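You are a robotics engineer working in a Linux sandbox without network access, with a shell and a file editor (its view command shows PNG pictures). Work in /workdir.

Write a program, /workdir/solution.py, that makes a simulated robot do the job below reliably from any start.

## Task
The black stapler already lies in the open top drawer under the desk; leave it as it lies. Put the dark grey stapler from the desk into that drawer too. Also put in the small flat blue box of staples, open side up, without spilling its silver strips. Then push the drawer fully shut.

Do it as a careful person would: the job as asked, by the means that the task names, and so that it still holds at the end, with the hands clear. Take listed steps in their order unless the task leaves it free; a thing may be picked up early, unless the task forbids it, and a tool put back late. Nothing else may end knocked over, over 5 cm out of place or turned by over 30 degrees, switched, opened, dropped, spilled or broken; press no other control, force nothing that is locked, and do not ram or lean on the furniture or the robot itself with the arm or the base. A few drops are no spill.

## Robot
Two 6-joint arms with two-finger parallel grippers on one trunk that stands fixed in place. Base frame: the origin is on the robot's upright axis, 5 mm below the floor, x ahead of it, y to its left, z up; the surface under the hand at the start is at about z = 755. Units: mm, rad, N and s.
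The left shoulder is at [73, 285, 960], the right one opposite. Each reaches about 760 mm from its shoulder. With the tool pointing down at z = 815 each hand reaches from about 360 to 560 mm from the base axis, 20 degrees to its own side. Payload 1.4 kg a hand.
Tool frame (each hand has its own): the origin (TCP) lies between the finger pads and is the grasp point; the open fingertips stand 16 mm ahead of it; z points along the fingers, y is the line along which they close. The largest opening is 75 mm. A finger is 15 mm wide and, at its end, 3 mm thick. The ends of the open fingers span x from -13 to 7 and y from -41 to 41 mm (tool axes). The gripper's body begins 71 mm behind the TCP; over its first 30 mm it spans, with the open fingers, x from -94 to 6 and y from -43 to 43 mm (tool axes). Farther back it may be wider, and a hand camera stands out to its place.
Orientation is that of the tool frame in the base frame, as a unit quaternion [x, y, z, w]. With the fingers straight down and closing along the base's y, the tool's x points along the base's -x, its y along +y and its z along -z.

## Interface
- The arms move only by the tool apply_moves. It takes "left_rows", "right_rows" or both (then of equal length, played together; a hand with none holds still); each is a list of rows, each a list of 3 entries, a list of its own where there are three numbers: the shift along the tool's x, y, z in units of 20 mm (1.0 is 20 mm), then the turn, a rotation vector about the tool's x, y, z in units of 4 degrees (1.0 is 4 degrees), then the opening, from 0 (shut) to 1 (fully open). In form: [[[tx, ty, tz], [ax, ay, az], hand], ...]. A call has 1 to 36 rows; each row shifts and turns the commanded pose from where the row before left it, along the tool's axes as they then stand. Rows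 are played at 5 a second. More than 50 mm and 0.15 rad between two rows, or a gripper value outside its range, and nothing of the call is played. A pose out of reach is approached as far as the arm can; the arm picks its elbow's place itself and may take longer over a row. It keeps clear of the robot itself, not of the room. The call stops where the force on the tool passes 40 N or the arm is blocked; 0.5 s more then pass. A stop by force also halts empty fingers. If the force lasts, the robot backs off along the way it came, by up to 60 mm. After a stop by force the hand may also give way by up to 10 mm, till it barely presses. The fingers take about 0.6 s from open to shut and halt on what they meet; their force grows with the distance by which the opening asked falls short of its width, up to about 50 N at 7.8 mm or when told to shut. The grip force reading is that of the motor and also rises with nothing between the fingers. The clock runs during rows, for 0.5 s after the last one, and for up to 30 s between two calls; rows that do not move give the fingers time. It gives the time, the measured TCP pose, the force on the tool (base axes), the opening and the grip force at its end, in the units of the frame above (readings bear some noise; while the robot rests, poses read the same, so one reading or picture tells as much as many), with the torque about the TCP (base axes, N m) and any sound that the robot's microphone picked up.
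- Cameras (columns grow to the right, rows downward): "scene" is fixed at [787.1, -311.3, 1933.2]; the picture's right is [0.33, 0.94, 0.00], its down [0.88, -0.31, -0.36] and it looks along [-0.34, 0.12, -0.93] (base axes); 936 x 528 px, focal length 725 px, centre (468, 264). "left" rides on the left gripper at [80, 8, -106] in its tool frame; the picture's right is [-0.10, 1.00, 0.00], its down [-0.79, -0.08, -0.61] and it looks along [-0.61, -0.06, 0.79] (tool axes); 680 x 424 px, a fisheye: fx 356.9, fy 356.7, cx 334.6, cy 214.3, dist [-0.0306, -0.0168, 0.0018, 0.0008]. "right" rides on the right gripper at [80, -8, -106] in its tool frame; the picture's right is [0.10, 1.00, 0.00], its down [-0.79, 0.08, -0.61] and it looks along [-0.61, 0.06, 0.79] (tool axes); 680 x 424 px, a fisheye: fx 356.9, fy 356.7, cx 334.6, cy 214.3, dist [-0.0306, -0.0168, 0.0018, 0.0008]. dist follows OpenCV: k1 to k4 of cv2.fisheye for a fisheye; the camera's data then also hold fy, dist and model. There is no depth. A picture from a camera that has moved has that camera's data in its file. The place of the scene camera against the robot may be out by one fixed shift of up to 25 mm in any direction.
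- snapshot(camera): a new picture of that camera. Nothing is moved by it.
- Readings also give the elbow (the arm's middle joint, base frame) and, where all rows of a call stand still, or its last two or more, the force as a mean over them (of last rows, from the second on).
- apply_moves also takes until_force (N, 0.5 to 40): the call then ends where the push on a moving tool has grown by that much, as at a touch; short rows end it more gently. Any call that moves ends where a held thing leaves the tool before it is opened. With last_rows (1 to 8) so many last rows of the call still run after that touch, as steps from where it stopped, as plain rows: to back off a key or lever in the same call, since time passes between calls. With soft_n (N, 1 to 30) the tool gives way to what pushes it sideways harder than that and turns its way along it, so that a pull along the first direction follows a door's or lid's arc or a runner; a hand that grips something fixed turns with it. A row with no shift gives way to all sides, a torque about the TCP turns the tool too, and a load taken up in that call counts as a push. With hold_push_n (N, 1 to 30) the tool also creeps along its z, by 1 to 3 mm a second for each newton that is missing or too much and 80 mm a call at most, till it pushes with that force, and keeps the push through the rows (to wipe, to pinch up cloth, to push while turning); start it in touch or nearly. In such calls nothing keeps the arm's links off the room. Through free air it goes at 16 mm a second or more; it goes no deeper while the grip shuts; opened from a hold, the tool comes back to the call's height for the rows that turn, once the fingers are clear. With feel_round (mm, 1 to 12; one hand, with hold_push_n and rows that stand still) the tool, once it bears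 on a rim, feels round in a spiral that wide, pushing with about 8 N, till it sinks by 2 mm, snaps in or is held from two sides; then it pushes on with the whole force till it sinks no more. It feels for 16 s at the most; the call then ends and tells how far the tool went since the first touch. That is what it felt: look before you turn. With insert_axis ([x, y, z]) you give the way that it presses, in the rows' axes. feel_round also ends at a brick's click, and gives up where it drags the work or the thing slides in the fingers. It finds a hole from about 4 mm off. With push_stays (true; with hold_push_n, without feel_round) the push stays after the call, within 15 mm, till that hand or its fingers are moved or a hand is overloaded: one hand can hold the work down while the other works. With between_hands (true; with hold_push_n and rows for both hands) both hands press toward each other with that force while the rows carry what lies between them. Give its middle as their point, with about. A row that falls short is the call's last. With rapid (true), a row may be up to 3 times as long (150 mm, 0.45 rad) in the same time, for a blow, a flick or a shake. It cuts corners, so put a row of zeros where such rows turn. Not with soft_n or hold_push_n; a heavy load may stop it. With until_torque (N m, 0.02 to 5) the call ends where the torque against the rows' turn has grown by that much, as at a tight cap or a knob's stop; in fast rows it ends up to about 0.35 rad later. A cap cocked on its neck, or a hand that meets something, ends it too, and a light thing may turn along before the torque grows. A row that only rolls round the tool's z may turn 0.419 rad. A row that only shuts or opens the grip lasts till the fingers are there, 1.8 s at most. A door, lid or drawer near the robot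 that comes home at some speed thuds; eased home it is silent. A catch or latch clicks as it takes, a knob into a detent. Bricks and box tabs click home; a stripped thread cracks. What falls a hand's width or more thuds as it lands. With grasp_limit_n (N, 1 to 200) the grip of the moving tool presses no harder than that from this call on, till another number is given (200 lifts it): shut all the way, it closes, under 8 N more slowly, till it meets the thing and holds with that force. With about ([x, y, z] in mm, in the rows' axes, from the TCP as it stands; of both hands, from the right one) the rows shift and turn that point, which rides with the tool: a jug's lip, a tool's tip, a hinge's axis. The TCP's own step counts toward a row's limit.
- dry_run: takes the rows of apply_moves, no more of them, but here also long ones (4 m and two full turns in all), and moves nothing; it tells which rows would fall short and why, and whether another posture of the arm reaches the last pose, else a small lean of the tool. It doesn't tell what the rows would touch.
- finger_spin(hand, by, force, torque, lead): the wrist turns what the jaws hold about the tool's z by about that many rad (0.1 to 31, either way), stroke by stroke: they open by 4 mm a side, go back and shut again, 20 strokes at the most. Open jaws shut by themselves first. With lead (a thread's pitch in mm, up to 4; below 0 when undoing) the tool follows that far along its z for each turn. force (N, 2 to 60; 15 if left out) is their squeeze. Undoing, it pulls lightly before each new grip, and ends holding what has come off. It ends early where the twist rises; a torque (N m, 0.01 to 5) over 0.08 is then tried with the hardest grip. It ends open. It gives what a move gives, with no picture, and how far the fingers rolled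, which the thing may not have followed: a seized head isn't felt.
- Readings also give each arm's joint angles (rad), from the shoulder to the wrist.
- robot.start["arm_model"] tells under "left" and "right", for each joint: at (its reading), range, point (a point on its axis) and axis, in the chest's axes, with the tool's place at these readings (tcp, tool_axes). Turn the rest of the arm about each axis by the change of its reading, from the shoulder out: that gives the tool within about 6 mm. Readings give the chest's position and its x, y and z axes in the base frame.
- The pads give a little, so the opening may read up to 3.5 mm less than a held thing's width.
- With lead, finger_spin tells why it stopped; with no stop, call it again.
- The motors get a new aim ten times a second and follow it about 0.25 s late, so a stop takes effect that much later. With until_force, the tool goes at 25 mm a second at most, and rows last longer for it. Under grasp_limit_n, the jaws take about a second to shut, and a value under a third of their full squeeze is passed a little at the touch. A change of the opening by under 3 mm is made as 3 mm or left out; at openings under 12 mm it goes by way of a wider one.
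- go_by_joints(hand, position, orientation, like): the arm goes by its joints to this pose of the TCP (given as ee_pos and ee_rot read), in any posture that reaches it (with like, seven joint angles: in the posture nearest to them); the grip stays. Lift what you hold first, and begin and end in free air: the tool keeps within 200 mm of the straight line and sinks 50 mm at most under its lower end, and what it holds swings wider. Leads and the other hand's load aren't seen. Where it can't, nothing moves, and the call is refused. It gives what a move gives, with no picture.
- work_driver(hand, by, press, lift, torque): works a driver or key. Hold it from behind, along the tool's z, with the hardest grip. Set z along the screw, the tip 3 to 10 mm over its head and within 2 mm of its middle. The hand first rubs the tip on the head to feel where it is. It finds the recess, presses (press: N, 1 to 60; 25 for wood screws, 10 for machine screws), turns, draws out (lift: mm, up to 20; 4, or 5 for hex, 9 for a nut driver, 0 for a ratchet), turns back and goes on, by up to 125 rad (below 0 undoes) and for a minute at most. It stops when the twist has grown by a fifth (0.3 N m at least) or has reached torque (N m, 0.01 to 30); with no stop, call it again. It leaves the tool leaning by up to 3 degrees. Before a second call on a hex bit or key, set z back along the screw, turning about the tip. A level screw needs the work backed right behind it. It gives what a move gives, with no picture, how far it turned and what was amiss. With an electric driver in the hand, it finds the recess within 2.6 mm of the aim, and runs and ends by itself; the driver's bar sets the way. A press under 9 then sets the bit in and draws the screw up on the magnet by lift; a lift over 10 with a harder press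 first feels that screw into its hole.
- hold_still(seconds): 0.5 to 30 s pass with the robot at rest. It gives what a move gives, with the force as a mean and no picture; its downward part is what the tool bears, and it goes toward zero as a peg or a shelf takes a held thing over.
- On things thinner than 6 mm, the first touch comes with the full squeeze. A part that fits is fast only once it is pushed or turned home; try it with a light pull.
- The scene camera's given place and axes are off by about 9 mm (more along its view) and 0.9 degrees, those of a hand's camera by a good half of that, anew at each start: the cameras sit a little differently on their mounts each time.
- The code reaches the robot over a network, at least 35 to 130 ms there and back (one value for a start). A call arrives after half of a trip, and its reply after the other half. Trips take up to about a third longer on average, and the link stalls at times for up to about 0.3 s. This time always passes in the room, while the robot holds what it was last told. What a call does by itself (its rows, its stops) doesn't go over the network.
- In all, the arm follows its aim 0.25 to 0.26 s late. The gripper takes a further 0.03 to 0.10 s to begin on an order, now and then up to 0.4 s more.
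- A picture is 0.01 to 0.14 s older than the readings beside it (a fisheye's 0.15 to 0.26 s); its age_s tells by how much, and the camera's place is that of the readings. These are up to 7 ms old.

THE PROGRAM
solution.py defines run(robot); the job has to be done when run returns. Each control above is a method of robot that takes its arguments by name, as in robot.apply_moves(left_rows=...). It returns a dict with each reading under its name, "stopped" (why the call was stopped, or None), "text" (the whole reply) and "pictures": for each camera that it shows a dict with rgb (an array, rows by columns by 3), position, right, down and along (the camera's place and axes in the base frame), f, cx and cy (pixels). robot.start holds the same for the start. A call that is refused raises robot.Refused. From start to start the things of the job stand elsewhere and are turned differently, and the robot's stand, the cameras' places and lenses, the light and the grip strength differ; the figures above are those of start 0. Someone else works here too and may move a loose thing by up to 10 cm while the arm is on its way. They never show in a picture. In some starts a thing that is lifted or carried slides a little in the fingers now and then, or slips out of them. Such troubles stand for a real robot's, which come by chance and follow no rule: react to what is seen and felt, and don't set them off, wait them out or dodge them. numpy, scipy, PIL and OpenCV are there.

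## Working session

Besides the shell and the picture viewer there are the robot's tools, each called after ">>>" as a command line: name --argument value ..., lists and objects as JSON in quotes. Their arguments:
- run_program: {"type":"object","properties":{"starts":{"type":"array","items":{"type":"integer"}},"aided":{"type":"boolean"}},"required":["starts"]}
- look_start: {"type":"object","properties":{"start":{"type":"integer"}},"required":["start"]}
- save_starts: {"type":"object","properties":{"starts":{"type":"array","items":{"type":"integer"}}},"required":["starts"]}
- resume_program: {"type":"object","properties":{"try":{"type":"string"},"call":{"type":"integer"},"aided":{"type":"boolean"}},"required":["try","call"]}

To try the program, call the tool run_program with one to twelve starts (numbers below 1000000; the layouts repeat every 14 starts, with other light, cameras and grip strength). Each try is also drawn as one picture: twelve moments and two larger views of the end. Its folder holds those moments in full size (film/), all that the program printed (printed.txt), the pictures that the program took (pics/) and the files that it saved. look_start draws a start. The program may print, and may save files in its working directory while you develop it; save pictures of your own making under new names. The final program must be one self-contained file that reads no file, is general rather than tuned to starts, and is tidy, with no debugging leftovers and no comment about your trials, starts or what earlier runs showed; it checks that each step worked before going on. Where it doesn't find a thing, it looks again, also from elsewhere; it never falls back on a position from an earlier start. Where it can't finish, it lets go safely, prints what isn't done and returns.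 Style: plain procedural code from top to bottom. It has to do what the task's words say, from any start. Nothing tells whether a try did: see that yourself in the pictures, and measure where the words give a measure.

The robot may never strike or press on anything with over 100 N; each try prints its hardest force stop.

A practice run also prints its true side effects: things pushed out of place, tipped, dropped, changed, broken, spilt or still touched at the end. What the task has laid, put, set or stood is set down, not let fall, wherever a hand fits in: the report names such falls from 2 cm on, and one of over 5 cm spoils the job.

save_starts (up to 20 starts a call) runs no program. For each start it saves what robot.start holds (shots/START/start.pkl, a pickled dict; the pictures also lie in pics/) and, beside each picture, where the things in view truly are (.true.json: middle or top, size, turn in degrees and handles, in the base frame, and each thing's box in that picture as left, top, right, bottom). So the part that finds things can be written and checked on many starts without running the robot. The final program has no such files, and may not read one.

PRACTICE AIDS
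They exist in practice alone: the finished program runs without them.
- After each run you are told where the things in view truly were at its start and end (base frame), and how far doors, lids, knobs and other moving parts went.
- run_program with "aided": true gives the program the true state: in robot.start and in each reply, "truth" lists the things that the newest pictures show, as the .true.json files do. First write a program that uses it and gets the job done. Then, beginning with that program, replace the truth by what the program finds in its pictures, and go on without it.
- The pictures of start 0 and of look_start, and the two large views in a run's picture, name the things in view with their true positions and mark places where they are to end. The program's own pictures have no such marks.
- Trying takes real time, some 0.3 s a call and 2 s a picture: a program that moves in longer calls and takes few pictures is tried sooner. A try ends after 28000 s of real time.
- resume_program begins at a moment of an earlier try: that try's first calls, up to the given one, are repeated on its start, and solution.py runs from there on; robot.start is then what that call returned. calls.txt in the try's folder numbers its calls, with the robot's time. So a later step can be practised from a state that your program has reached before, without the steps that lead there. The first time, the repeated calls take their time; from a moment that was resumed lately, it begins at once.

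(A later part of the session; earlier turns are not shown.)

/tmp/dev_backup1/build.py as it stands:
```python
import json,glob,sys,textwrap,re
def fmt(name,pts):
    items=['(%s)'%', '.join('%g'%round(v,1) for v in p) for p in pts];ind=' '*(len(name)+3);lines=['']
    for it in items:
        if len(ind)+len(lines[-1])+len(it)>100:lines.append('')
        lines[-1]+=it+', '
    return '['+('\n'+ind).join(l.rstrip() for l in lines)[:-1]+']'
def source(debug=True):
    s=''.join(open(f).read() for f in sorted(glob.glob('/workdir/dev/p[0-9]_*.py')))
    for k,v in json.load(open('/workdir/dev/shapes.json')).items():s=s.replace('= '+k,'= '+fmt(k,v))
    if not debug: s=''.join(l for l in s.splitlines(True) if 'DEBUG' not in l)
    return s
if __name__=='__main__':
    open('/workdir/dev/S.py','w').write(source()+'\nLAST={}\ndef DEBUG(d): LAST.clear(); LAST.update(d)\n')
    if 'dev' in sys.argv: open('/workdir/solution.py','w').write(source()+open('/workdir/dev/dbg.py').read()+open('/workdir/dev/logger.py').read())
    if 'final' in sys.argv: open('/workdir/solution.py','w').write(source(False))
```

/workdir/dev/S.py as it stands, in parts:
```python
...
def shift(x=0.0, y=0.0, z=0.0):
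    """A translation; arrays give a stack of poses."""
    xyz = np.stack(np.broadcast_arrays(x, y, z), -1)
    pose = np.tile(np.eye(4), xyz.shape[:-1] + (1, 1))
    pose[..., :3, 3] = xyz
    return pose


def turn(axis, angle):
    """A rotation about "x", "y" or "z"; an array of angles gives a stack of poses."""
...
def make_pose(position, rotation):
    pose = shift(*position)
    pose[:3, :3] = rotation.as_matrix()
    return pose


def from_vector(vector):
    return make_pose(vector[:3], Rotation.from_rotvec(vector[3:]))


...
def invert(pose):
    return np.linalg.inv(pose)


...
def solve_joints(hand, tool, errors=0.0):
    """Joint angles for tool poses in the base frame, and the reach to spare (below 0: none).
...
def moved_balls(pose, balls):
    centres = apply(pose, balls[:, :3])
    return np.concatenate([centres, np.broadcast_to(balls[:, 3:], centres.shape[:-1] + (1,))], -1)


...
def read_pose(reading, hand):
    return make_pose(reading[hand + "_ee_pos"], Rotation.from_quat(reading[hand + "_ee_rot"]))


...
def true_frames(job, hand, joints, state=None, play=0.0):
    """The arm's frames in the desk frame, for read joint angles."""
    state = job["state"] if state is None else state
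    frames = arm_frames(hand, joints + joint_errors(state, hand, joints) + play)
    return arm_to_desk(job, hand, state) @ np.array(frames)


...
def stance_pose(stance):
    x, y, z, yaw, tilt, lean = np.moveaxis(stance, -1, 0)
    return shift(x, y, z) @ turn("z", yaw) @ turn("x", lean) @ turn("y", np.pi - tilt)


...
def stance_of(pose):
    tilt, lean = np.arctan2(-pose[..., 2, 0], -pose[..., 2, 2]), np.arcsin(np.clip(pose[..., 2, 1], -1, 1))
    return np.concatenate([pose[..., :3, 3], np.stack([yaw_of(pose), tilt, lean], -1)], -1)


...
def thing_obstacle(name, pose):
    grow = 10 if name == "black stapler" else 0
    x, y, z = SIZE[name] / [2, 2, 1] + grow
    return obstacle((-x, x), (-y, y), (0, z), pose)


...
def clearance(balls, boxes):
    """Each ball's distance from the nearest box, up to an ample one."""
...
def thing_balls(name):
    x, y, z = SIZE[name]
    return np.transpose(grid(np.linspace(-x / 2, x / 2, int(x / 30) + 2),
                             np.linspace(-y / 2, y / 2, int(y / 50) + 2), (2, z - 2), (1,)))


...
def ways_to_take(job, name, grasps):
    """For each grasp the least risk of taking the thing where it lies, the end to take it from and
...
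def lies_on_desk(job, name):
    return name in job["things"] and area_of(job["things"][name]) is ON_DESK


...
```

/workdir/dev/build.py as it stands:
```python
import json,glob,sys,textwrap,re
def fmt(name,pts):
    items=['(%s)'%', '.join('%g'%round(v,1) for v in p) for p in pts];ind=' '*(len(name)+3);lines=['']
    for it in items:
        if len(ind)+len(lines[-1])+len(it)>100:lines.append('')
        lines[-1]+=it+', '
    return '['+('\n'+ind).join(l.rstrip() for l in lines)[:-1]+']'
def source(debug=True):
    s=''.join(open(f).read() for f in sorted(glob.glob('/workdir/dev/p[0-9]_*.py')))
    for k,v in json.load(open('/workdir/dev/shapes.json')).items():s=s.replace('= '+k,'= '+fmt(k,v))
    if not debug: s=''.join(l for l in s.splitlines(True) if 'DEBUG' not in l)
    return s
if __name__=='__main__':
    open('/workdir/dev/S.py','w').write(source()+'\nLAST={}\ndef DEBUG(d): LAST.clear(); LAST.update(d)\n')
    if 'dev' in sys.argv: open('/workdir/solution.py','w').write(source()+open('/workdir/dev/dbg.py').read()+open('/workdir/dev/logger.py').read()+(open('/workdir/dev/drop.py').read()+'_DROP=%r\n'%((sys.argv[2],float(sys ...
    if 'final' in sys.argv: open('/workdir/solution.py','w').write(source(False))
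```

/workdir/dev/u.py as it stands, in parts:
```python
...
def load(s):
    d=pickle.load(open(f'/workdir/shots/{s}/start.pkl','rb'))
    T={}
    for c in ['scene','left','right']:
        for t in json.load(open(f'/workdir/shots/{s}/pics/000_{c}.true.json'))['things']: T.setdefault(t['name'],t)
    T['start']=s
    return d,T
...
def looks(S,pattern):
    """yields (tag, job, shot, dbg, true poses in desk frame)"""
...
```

View /workdir/dev/v604.png

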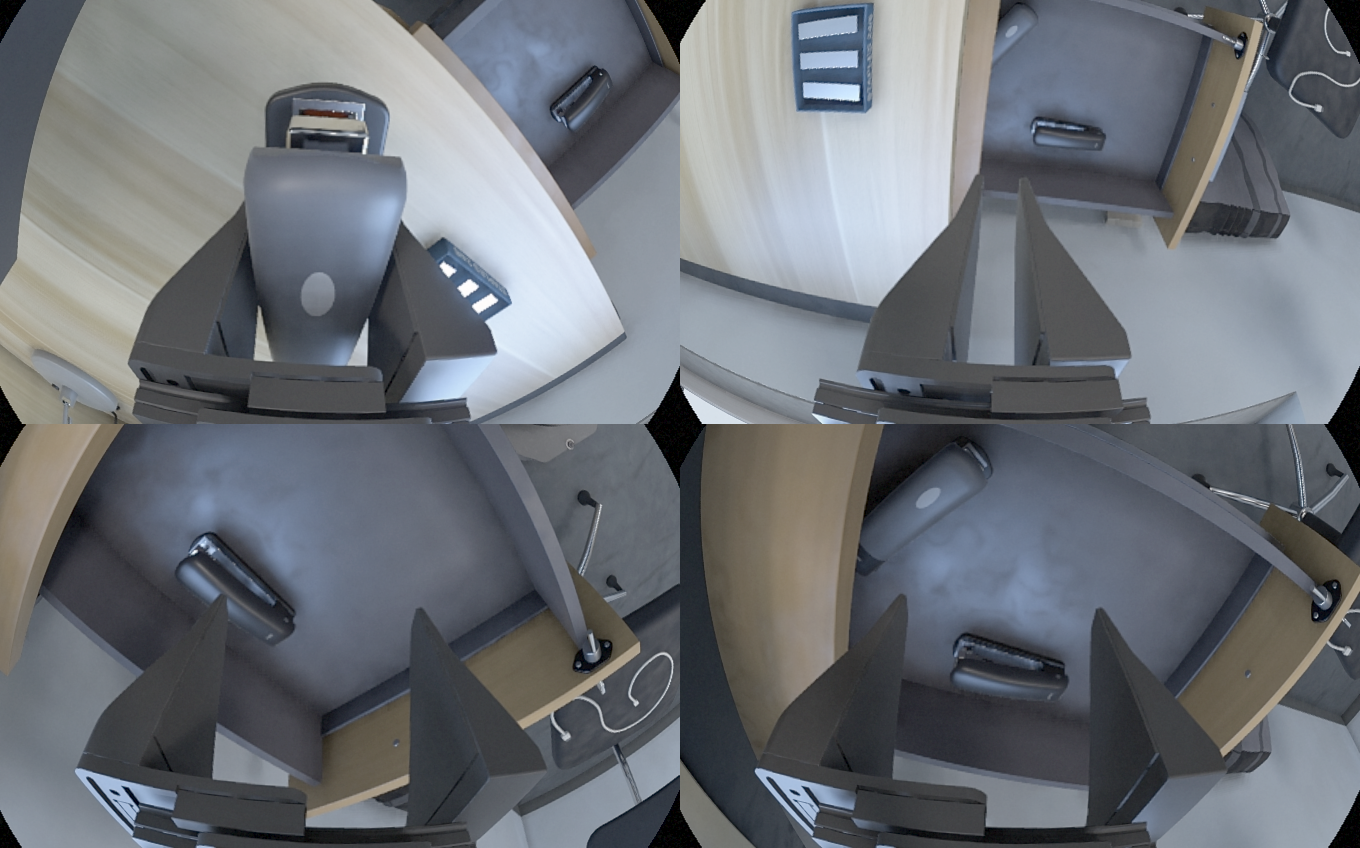

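View /workdir/dev/inside_033.png

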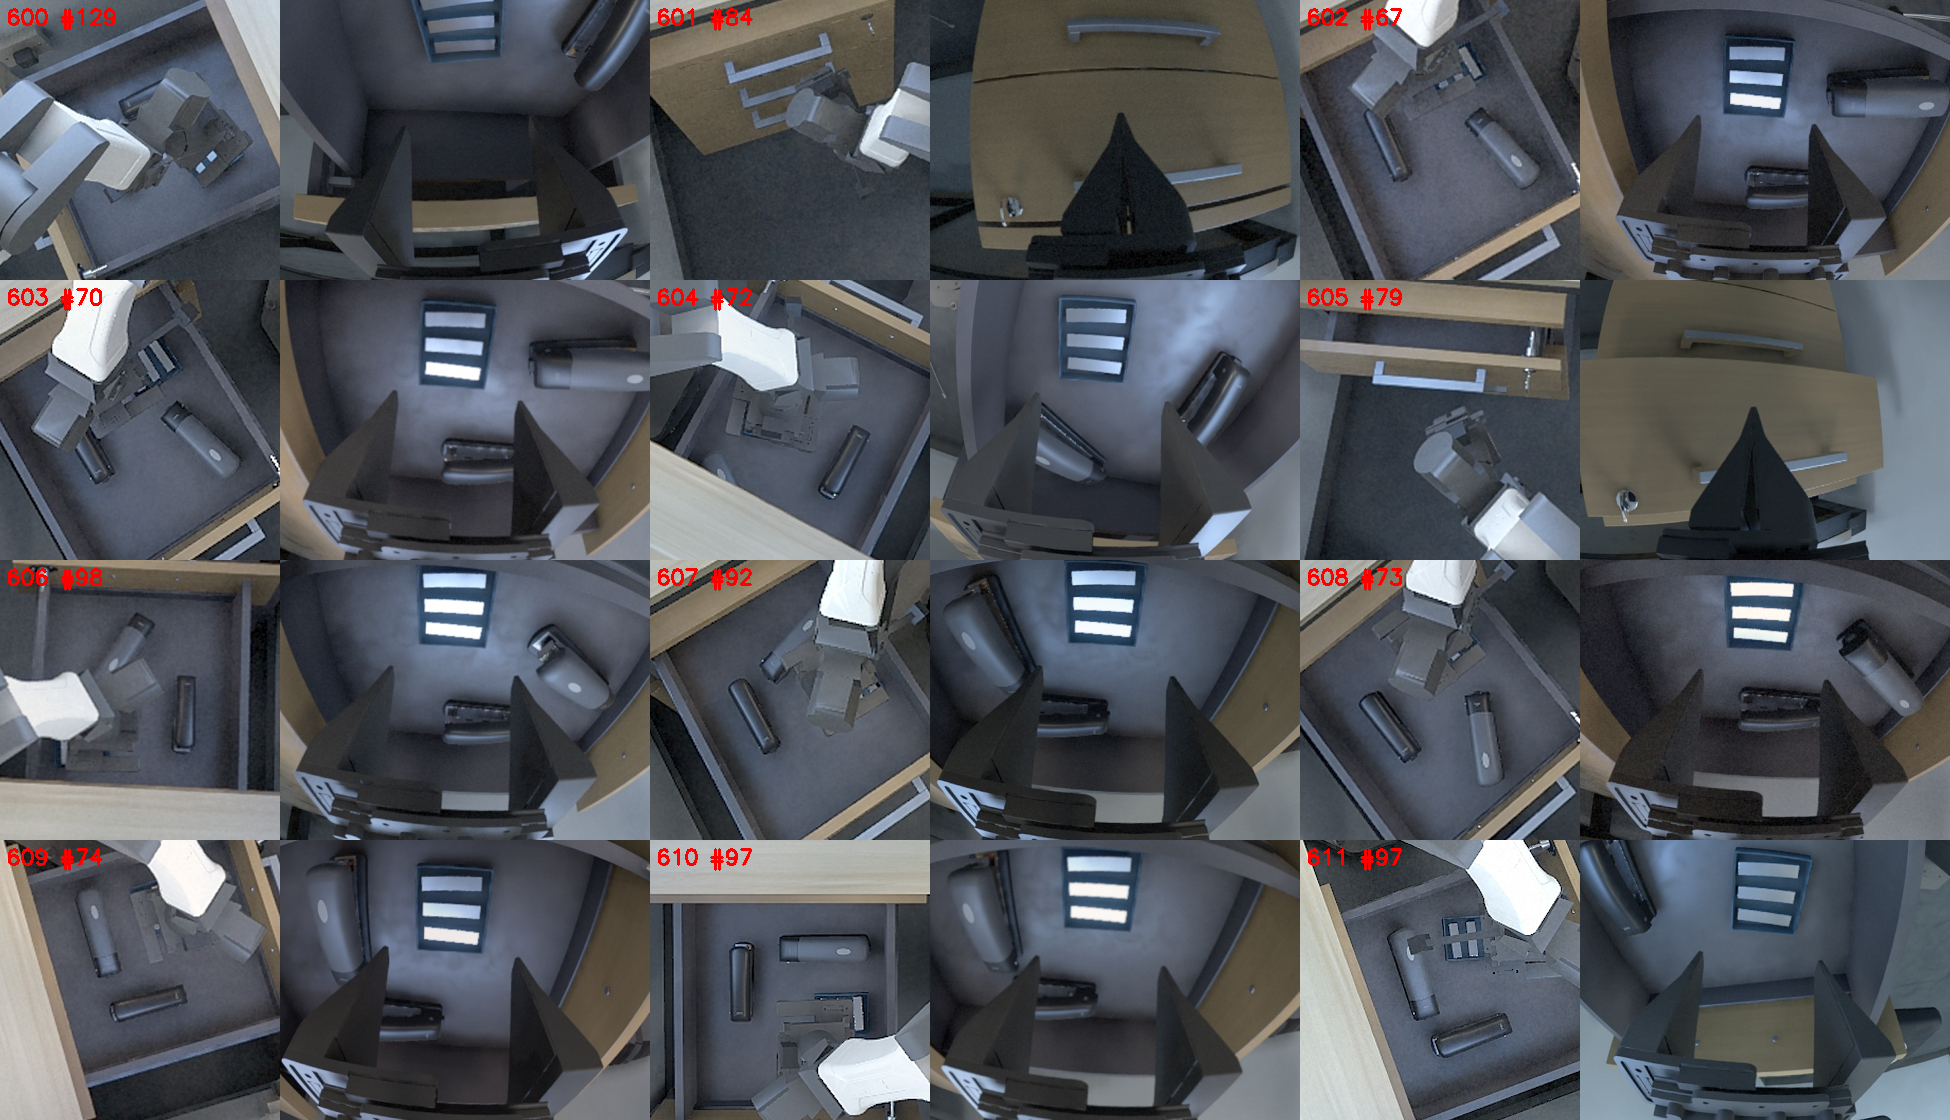

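```bash
cd /workdir/dev; cat dbg.py | cut -c1-260; cat logger.py | cut -c1-200; cat u.py | cut -c1-200; python3 build.py dev
```

```text
import sys as _sys
_deg = np.array([1, 1, 1, 57.3, 57.3, 57.3])
def _p(pose): return None if pose is None else (to_vector(pose) * _deg).round(1).tolist()
def _s(st): return (st * _deg).round(1).tolist()
def DEBUG(L):
    f = _sys._getframe(1).f_code.co_name; job = L.get("job"); n = len(_R.log) - 1
    if f == "look": print(n, "look", L["camera"], "q %.2f slid %.1f" % (L["shot"]["quality"], job["state"][SLID]), [(t["name"], _p(invert(o["pose"]) @ t["pose"]), "%.2f %.2f" % (t["found"], t["in view"])) for t, o in zip(L["fitted"], L["things"])])
    if f == "best_fit" and L["fits"]: print(n, " search", L["fits"][0]["name"], L["shot"]["camera"], [(t["pose"][:3, 3].round().tolist(), "%.2f %.2f" % (t["found"], t["in view"])) for t in sorted(L["fits"], key=lambda t: -t["found"])[:2]])
    if f == "look_for": print(n, " spot", L["name"], L["fit"] and (L["fit"]["name"], _p(L["fit"]["pose"])), "silver %.2f" % silver_share(L["shot"], L["fit"]["pose"]) if L["name"] == "box" and L["fit"] else "")
    if f == "see_hold":
        print(n, "HOLD", L["name"], L["fit"] and (_p(L["grasp"] @ L["fit"]["pose"]), "%.2f" % L["fit"]["found"]))
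        L = {"things": [dict(L["held"])], "fitted": [L["fit"]] if L["fit"] else []}
    if f == "way_costs": _W.update(L)
    if f == "plan_way":
        way_costs(job, L["hand"], L["way"][None])
        if _W["lack"].max() > 4: print(n, " way lacks %.0f" % _W["lack"].max(), "min free %.0f" % _W["free"].min(), [int(v) for v in np.unravel_index((np.minimum(_W["wanted"], 32) - _W["free"])[0].argmax(), _W["free"].shape[1:])])
    if f == "plan_move":
        b = L["best"]; print(n, "PLAN", L["name"], L["relay"], b and (b["hand"], round(b["risk"]), _s(stance_of(b["lean"] @ b["grasp"])), _s(stance_of(b["goal"] @ b["grasp"]))))
    if f in ("travel", "settle", "touch_down", "take"): print(n, f, L["hand"], _s(L["stance"]), "err", _s(error_to(job, L["hand"], L["stance"])), "gap", finger_gap(job, L["hand"]), "F", job["reading"][L["hand"] + "_force"])
    if f == "steer": print(n, "  steer", _s(error_to(job, L["hand"], L["stance"])), "was", _s(to_vector(invert(L["poses"][1]) @ L["poses"][2]))[:3])
    if f == "plan_push": print(n, "PUSH", L["hand"], _s(L["stances"][L["best"]]), -L["slid"], "risk %.0f" % L["_"])
    if f in ("push_drawer", "press_home"): print(n, " push", _s(stance_now(job, L["hand"])), "F %.1f" % push_force(job, L["hand"]))
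    if f == "match": _M[0] = (L["edges"]["pixel"], L["on_edge"], L["prior"][:STATE_SIZE], L["doubt"][:STATE_SIZE, :STATE_SIZE])
    if f in ("look", "see_hold"):
        _R.log[-1][2]["dbg"] = {"overlay": _M[0][:2], "state": _M[0][2], "doubt": _M[0][3], "things": L["things"], "fitted": L["fitted"], "known": dict(job["things"])}
        _truth(job)
_M = [None]; _W = {}; _seen = {}
def _truth(job):
    T = _R.log[-1][2].get("truth") or []
    if isinstance(T, dict): T = T.get("things", [])
    for t in T:
        if t["name"] in ("grey stapler", "staple box", "black stapler"):
            v = np.r_[apply(invert(desk_pose(job["state"])), np.array([t["centre"]]))[0], np.degrees(wrap(np.radians(t["yaw"] + (0 if "box" in t["name"] else 90)) - job["state"][3])), t["tilt"]]
            if abs(v - _seen.get(t["name"], 1e9)).max() > 6: _seen[t["name"]] = v; print("     TRUE", t["name"], v.round().tolist())


# ---- development logger
import pickle as _pk, time as _tm, traceback as _tb, io as _io, contextlib as _cl
_run = run
class _Log:
    def __init__(s, r): s._r = r; s.log = [("start", {}, r.start)]; s.start = r.start; s.Refused = r.Refused
    def __getattr__(s, n):
        f = getattr(s._r, n)
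        def g(*a, **k):
            try: out = f(*a, **k)
            except s.Refused as e:
                s.log.append((n, k, {"refused": str(e)})); print("  [refused]", e); raise
            s.log.append((n, k, out))
            if out.get("stopped"): print("  [call %d stopped]" % (len(s.log) - 1), out["stopped"])
            for key in out:
                if "sound" in key or "hear" in key or "micro" in key: print("  [call %d]" % (len(s.log) - 1), key, out[key])
            return out
        return g
def run(robot):
    global _R
    _R = r = _Log(robot); buf = _io.StringIO()
    np.set_printoptions(precision=1, suppress=True, linewidth=200)
    with _cl.redirect_stdout(buf):
        try: _run(r)
        except Exception: _tb.print_exc(file=buf)
    open("out.txt", "w").write(buf.getvalue())
    _pk.dump(r.log, open("log.pkl", "wb"))
    print(buf.getvalue().strip().split("\n")[-1][:200], "| cpu %.0f s" % _tm.process_time())
import pickle,json,cv2,numpy as np
from scipy.spatial.transform import Rotation as Rot
np.set_printoptions(precision=2,suppress=True,linewidth=170)
def load(s):
    d=pickle.load(open(f'/workdir/shots/{s}/start.pkl','rb'))
    T={}
    for c in ['scene','left','right']:
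        for t in json.load(open(f'/workdir/shots/{s}/pics/000_{c}.true.json'))['things']: T.setdefault(t['name'],t)
    T['start']=s
    return d,T
def Rz(a): c,s=np.cos(a),np.sin(a); return np.array([[c,-s,0],[s,c,0],[0,0,1.]])
def dframe(T):
    if T['start']>=14:
        T0=load(T['start']%14)[1];o,y=dframe(T0);return o+np.array(T['staple box']['centre'])-T0['staple box']['centre'],y
    o=np.array(T['top desk drawer']['top']); b=np.array(T['staple box']['centre']); k=np.array(T['drawer key']['handles'][0])
    v=k-b
    yaw=np.arctan2(v[1],v[0])-np.arctan2(484,-65.5)
    return o,yaw
def grid(ims,n):
    ims=list(ims)
    while len(ims)%n: ims.append(ims[0]*0)
    return np.vstack([np.hstack(ims[i:i+n]) for i in range(0,len(ims),n)])
def gam(im,g=0.6): return (255*(im/255.)**g).astype(np.uint8)
def cam_of(p):
    return dict(R=Rot.from_matrix(np.array([p['right'],p['down'],p['along']]).T).as_matrix(),t=np.array(p['position'],float),f=p['f'],fy=p.get('fy',p['f']),cx=p['cx'],cy=p['cy'],dist=p.get('dist'))
def project(c,P):
    X=(np.asarray(P,float)-c['t'])@c['R']
    if c['dist'] is None: xy=X[...,:2]/np.maximum(X[...,2:],1)
    else:
        r=np.hypot(X[...,0],X[...,1])+1e-9; th=np.arctan2(r,X[...,2]); k=c['dist'];t2=th*th
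        xy=X[...,:2]*(th*(1+t2*(k[0]+t2*(k[1]+t2*(k[2]+t2*k[3]))))/r)[...,None]
    return xy*[c['f'],c['fy']]+[c['cx'],c['cy']]
def moved(c,v):
    c=dict(c);c['t']=c['t']+v[:3];c['R']=Rot.from_rotvec(v[3:]).as_matrix()@c['R'];return c
def in_frame(c,o,R):
    c=dict(c);c['t']=(c['t']-o)@R;c['R']=R.T@c['R'];return c
SAVED=list(range(56))+[63,68,82,96]
def newjob(S,d):
    return {'state':np.zeros(S.STATE_SIZE),'doubt':np.diag(S.FIRST_DOUBT**2),'reading':d,'lost':False,'first joints':{h:S.read_joints(d,h) for h in S.HANDS}}
def truepose(S,T):
    o,y=dframe(T);D=S.shift(*o)@S.turn('z',y);st=T['grey stapler'];b=T['staple box']
    return D,S.invert(D)@S.shift(*st['centre'][:2],o[2]+280)@S.turn('z',np.radians(st['yaw']+90)),S.shift(-88,-266,280)
def overlay(L,k=1.5):
    im=cv2.resize(gam(L['shot']['rgb'][...,::-1].clip(0,255),.7),None,fx=k,fy=k)
    for u,ok in zip(L['edges']['pixel'],L['on_edge']):cv2.circle(im,tuple(int(round((a+.5)*k-.5)) for a in u),1,(0,255,0) if ok else (0,0,255),-1)
    return im
def looks(S,pattern):
    """yields (tag, job, shot, dbg, true poses in desk frame)"""
    import glob
    for f in sorted(glob.glob('/workdir/runs/'+pattern+'/log.pkl')):
        L=pickle.load(open(f,'rb'));rd=L[0][2]
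        for i,(n,k,o) in enumerate(L):
            if n=='apply_moves' and 'refused' not in o:rd=o
            if 'dbg' not in o:continue
            job=newjob(S,L[0][2]);job.update(reading=rd,state=o['dbg']['state'].copy(),doubt=o['dbg']['doubt'].copy(),things=dict(o['dbg']['known']),held=None)
            T=o.get('truth') or []
            if isinstance(T,dict):T=T.get('things',[])
            P={}
            for t in T:
                nm={'grey stapler':'stapler','staple box':'box','black stapler':'black stapler'}.get(t['name'])
                if nm:P[nm]=S.invert(S.desk_pose(job['state']))@S.shift(*t['centre'])@S.shift(z=-(7 if nm=='box' else 16))@S.turn('z',np.radians(t['yaw']+(0 if nm=='box' else 90)))
            cam=k['camera']
            yield f.split('/')[-2].replace('start','')+' %d'%i,job,(lambda cam=cam,o=o,rd=rd:S.make_shot(cam,o['pictures'][cam],rd)),o['dbg'],P
```

>>> run_program --starts '[604]' --aided true

```text
start 604: the program ran to its end; ended at 148 s after 88 calls; force stops 0; side effects: none; picture: runs/034_start604/film.png
truly, at the start (base frame, mm): grey stapler middle [297.0, -283.0, 758.0], turned 39.0 degrees; top desk drawer top [489.0, -17.0, 462.0], turned -176.0 degrees; staple box middle [418.0, -288.0, 749.0], turned -176.0 degrees; top drawer middle [489.0, -3.0, 489.0], slid to 341.0 (shut 0.0, open 350.0); grey stapler lever middle [292.0, -277.0, 786.0], turned to -0.0 degrees (shut 0.0, open 10.0); grey stapler tray middle [290.0, -274.0, 769.0], slid to 0.2 (shut 0.0, open 82.0); staple strip middle [392.0, -291.0, 749.0], turned -173.0 degrees; staple strip middle [418.0, -289.0, 749.0], turned -176.0 degrees; staple strip middle [444.0, -286.0, 749.0], turned -179.0 degrees; drawer key middle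 [325.0, 156.0, 571.0], turned to 0.0 degrees (shut 0.0, open 90.0)
truly, at the end (base frame, mm): top drawer middle [510.0, -343.0, 489.0], slid to -0.0 (shut 0.0, open 350.0); desk lamp middle [141.0, -831.0, 970.0], turned -86.0 degrees
truly, parts that move: top drawer slides from 0 (shut) to 350 (open) mm: 341 at the start, -0 to 341 on the way, -0 at the end; grey stapler lever turns from 0 (shut) to 10 (open) degrees: -0 at the start, -0 to -0 on the way, -0 at the end; grey stapler tray slides from 0 (shut) to 82 (open) mm: 0.2 at the start, 0.2 to 0.2 on the way, 0.2 at the end; drawer key turns from 0 (shut) to 90 (open) degrees: 0 at the start, 0 to 0 on the way, 0 at the end; black stapler lever turns from 0 (shut) to 12 (open) degrees: -0 at the start, -0 to -0 on the way, -0 at the end; black stapler tray slides from 0 (shut) to 82 (open) mm: 0.2 at the start, 0.2 to 0.2 on the way, 0.2 at the end; black stapler magazine turns from 0 (shut) to 8 (open) degrees: 0 at the start, 0 to 0 on the way, 0 at the end; middle drawer slides from 0 (shut) to 350 (open) mm: 0 at the start, 0 to 0 on the way, 0 at the end
Done: both things are in the drawer and it is shut. | cpu 33 s
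```

```bash
cd /workdir/dev; export OMP_NUM_THREADS=1; nproc; cat > t_near.py <<'E'
from u import *
import S,sys,time,itertools,glob
from multiprocessing import Pool
def jobof(run):
    for tag,job,mk,dbg,P in looks(S,run):
        if 'black stapler' in job['things'] and 'box' in job['things'] and S.lies_on_desk(job,'box'): J=job
    J.update(felt=[],lost=True);J['things']={k:v for k,v in J['things'].items() if k in('box','black stapler')};return J
def gr(offs,tilts):
    return [{"hand": h, "pose": S.stance_pose(np.array([o, 0, S.FINGERTIP, 0, np.radians(t), 0])),"cost": 0,'k':(h,o,t)} for h,o,t in itertools.product(S.HANDS, offs, tilts)]
def one(run):
    job=jobof(run);r=np.random.default_rng(1);out=[]
    while len(out)<120:
        x,y,a=r.uniform(-125,40),r.uniform(-160,-40),r.uniform(0,2*np.pi)
        p=S.shift(x,y,0)@S.turn('z',a);b=S.moved_balls(p,S.thing_balls('stapler'))
        if abs(b[:,0]).max()>146 or b[:,1].min()<-200 or S.clearance(b,[S.thing_obstacle('black stapler',job['things']['black stapler'])]).min()<-5:continue
        job['things']['stapler']=p
        out.append([y]+[S.ways_to_take(job,'stapler',gr(o,t))[0].min() for o,t in (((0,-24,24),range(-12,31,6)),((0,-24,24,-48,48),range(-12,31,6)),((0,-24,24,-48,48),range(-24,43,6)))])
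    return np.array(out)
if __name__=='__main__':
    runs=['034_start604','032_start300','032_start311','032_start500']
    A=np.concatenate(Pool(2).map(one,runs))
    for lo in (-160,-130,-100,-70):
        m=(A[:,0]>lo)&(A[:,0]<lo+30);print(lo,m.sum(),(A[m,1:]<250).mean(0),(A[m,1:]<60).mean(0))
E
time python3 t_near.py
```

```text
1
-160 28 [0. 0. 0.] [0. 0. 0.]
-130 192 [0.12 0.33 0.38] [0.03 0.07 0.12]
-100 141 [0.74 0.82 0.85] [0.29 0.44 0.44]
-70 119 [0.96 0.96 0.96] [0.82 0.84 0.84]
real	1m59.640s
user	3m53.551s
sys	0m0.163s
```

>>> resume_program --try "033_start604" --call 27 --aided true

```text
start 604: the program ran to its end; ended at 58 s after 0 calls; force stops 0; side effects: grey stapler was dropped, not set down; grey stapler was let fall 25 cm into its place; picture: runs/035_start604/film.png
truly, at the start (base frame, mm): grey stapler middle [297.0, -283.0, 758.0], turned 39.0 degrees; top desk drawer top [489.0, -17.0, 462.0], turned -176.0 degrees; staple box middle [418.0, -288.0, 749.0], turned -176.0 degrees; top drawer middle [489.0, -3.0, 489.0], slid to 341.0 (shut 0.0, open 350.0); grey stapler lever middle [292.0, -277.0, 786.0], turned to -0.0 degrees (shut 0.0, open 10.0); grey stapler tray middle [290.0, -274.0, 769.0], slid to 0.2 (shut 0.0, open 82.0); staple strip middle [392.0, -291.0, 749.0], turned -173.0 degrees; staple strip middle [418.0, -289.0, 749.0], turned -176.0 degrees; staple strip middle [444.0, -286.0, 749.0], turned -179.0 degrees; drawer key middle [325.0, 156.0, 571.0], turned to 0.0 degrees (shut 0.0, open 90.0)
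truly, at the end (base frame, mm): grey stapler middle [438.0, -164.0, 478.0], turned 59.0 degrees; top desk drawer top [489.0, -16.0, 462.0], turned -176.0 degrees; staple box middle [418.0, -288.0, 749.0], turned -176.0 degrees; top drawer middle [489.0, -3.0, 489.0], slid to 341.2 (shut 0.0, open 350.0); staple strip middle [444.0, -286.0, 749.0], turned -179.0 degrees; staple strip middle [418.0, -289.0, 749.0], turned -176.0 degrees; staple strip middle [392.0, -291.0, 749.0], turned -173.0 degrees; grey stapler lever middle [431.0, -160.0, 506.0], turned to -0.0 degrees (shut 0.0, open 10.0); grey stapler tray middle [428.0, -158.0, 489.0], slid to 0.0 (shut 0.0, open 82.0); black stapler lever middle [563.0, -33.0, 504.0], turned to -0.0 degrees (shut 0.0, open 12.0)
truly, parts that move: top drawer slides from 0 (shut) to 350 (open) mm: 341 at the start, 341 to 341.2 on the way, 341.2 at the end; grey stapler lever turns from 0 (shut) to 10 (open) degrees: -0 at the start, -0 to -0 on the way, -0 at the end; grey stapler tray slides from 0 (shut) to 82 (open) mm: 0.2 at the start, 0 to 0.2 on the way, 0 at the end; drawer key turns from 0 (shut) to 90 (open) degrees: 0 at the start, 0 to 0 on the way, 0 at the end; black stapler lever turns from 0 (shut) to 12 (open) degrees: -0 at the start, -0 to -0 on the way, -0 at the end
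KeyError: 'scene' | cpu 0 s
```

```bash
cd /workdir/dev; export OMP_NUM_THREADS=1; grep -E "PLAN|travel|lacks" ../runs/034_start604/out.txt | head -5 | cut -c1-150; cat > t.py <<'E'
from u import *
import S
L=pickle.load(open('../runs/034_start604/log.pkl','rb'))
for tag,job,mk,dbg,P in looks(S,'034_start604'):
    if dbg['things'] and dbg['things'][0]['frame']=='tool':break
n=int(tag.split()[1]);print(tag)
p=json.load(open('../runs/033_start604/pics/034_right.json'));print({k:v for k,v in p.items() if k in('position','along')})
cam=S.make_pose(p['position'],Rot.from_matrix(np.array([p['right'],p['down'],p['along']]).T))
tool=cam@S.invert(mk()['mount']);j=S.solve_joints('right',tool)[0]
print(S.stance_of(S.true_frames(job,'right',j)[-1])*[1,1,1,57.3,57.3,57.3])
rows=L[n+1][1]['right_rows'];pose=S.read_pose(job['reading'],'right')
for r in rows:
    pose=pose@S.from_vector(np.r_[np.array(r[0])*20,np.radians(np.array(r[1])*4)])
    print((S.stance_of(S.true_frames(job,'right',S.solve_joints('right',pose)[0])[-1])*[1,1,1,57.3,57.3,57.3]).round()[:5],end=' ')
E
python3 t.py
```

```text
6 PLAN stapler False ('right', 21, [24.0, -0.0, 16.0, 180.0, 0.0, 0.0], [-81.6, -57.9, 16.0, -0.0, 0.0, 0.0])
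7 travel left [-175.6, 466.7, 494.3, 25.4, 5.7, 0.0] err [2.3, 0.0, 0.3, 0.0, -0.2, -0.2] gap 75.0 F [-2.7, -2.2, -1.7]
8 travel right [-222.3, -234.7, 409.0, -55.1, 0.0, 0.0] err [1.3, -1.8, -0.5, -0.6, 0.4, 0.2] gap 66.0 F [2.2, 0.2, 1.0]
25 travel right [-81.6, -57.9, 148.8, -0.0, 0.0, 0.0] err [3.1, 3.6, -0.2, -0.2, 0.6, 0.2] gap 40.5 F [-2.8, -1.4, 1.1]
38 PLAN box False ('right', 7, [0.0, 0.0, 16.0, 180.0, 12.0, 0.0], [-79.6, 52.1, 16.0, -0.0, 12.0, 0.0])
034_604 23
{'position': [342.6, -162.2, 998.3], 'along': [0.6272, 0.1394, -0.7663]}
[ -72.38 -126.95  429.13    3.06   -0.41   -0.24]
[-229. -233.  336.  -53.   -1.] [-230. -232.  337.  -52.   -2.] [-232. -230.  338.  -49.   -2.] [-234. -228.  341.  -45.   -2.] [-236. -226.  343.  -41.   -2.] [-238. -224.  345.  -38.   -2.] [-241. -222.  346.  -34.   -2.] [-243. -220.  348.  -30.   -2.] [-245. -218.  350.  -27.   -2.] [-246. -216.  352.  -23.   -2.] [-248. -213.  353.  -19.   -2.] [-250. -211.  355.  -16.   -2.] [-251. -209.  356.  -12.   -2.] [-251. -206.  358.   -8.   -2.] [-249. -204.  359.   -5.   -2.] [-242. -201.  360.   -1.   -2.] [-228. -199.  360.    1.   -2.] [-209. -197.  358.    1.   -2.] [-189. -197.  356.    1.   -2.] [-170. -196.  354.    1.   -2.] [-150. -196.  351.    1.   -2.] [-131. -195.  348.    1.   -2.] [-112. -195.  344.    1.   -2.] [ -95. -188.  339.    2.   -2.] [ -81. -177.  334.    3.   -2.] [ -73. -162.  329.    5.   -2.] [ -71. -144.  326.    6.   -2.] [ -69. -126.  322.    7.   -2.] [ -68. -108.  317.    8.   -2.] [-68. -93. 307.  10.  -2.] [-70. -83. 291.  11.  -2.] [-72. -78. 272.  11.  -2.] [-74. -76. 253.  11.  -1.] [-77. -74. 233.  11.  -1.] [-79. -71. 215.   9.  -1.] [-82. -68. 197.   8.  -1.] 
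```

```bash
cd /workdir/dev; python3 build.py final; md5sum ../solution.py final_033.py; cat inside.py; for s in 601 605; do ls ../runs/033_start$s/pics | grep png | tail -12 | tr '\n' ' '; echo; done
```

```text
bd17edf356d0cebcc2a317eea15abdf6  ../solution.py
bd17edf356d0cebcc2a317eea15abdf6  final_033.py
import glob,json,sys,cv2,numpy as np,re
run=sys.argv[1];tiles=[]
for d in sorted(glob.glob('../runs/%s_start*'%run)):
    s=int(d.split('start')[1])
    T=[t for t in json.load(open('../shots/%d/pics/000_scene.true.json'%({505:337,323:337,47:47,96:96,337:337}.get(s,s%14))))['things'] if t['name']=='top desk drawer'][0]
    c=np.array(T.get('top') or T.get('centre'),float)
    pics=sorted(glob.glob(d+'/pics/*.png'))[3:]
    calls=[int(l.split()[0]) for l in open(d+'/calls.txt') if 'snapshot' in l]
    assert len(calls)==len(pics)
    i=[i for i in range(2,len(pics)-3) if 'scene' in pics[i] and calls[i]-calls[i-1]==1 and 'scene' not in pics[i-2] and calls[i-1]-calls[i-2]==4]
    i=i[-1] if i else [i for i in range(20,len(pics)) if 'scene' in pics[i]][0]
    f=pics[i];J=json.load(open(f[:-3]+'json'));v=c-J['position'];z=v@J['along']
    u,w=J['cx']+J['f']*(v@J['right'])/z,J['cy']+J['f']*(v@J['down'])/z;r=220*J['f']/z
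    im=cv2.warpAffine(cv2.imread(f),np.array([[140/r,0,140-140/r*u],[0,140/r,140-140/r*w]]),(280,280),flags=cv2.INTER_CUBIC)
    h=cv2.resize(cv2.imread(pics[i-1])[:,60:620],(370,280),interpolation=cv2.INTER_AREA)
    im=(255*(np.hstack([im,h])/255)**0.65).astype('u1')
    cv2.putText(im,'%d #%d'%(s,calls[i]),(6,24),0,.7,(0,0,255),2);tiles.append(im)
while len(tiles)%3:tiles.append(0*tiles[0])
cv2.imwrite('inside_%s.png'%run,np.vstack([np.hstack(tiles[i:i+3]) for i in range(0,len(tiles),3)]))
047_right.png 049_right.png 051_right.png 062_right.png 065_right.png 067_right.png 079_right.png 080_scene.png 081_right.png 086_left.png 101_left.png 102_scene.png 
060_right.png 064_right.png 066_right.png 079_right.png 080_scene.png 081_right.png 085_left.png 095_left.png 096_scene.png 100_right.png 111_right.png 112_scene.png 
```

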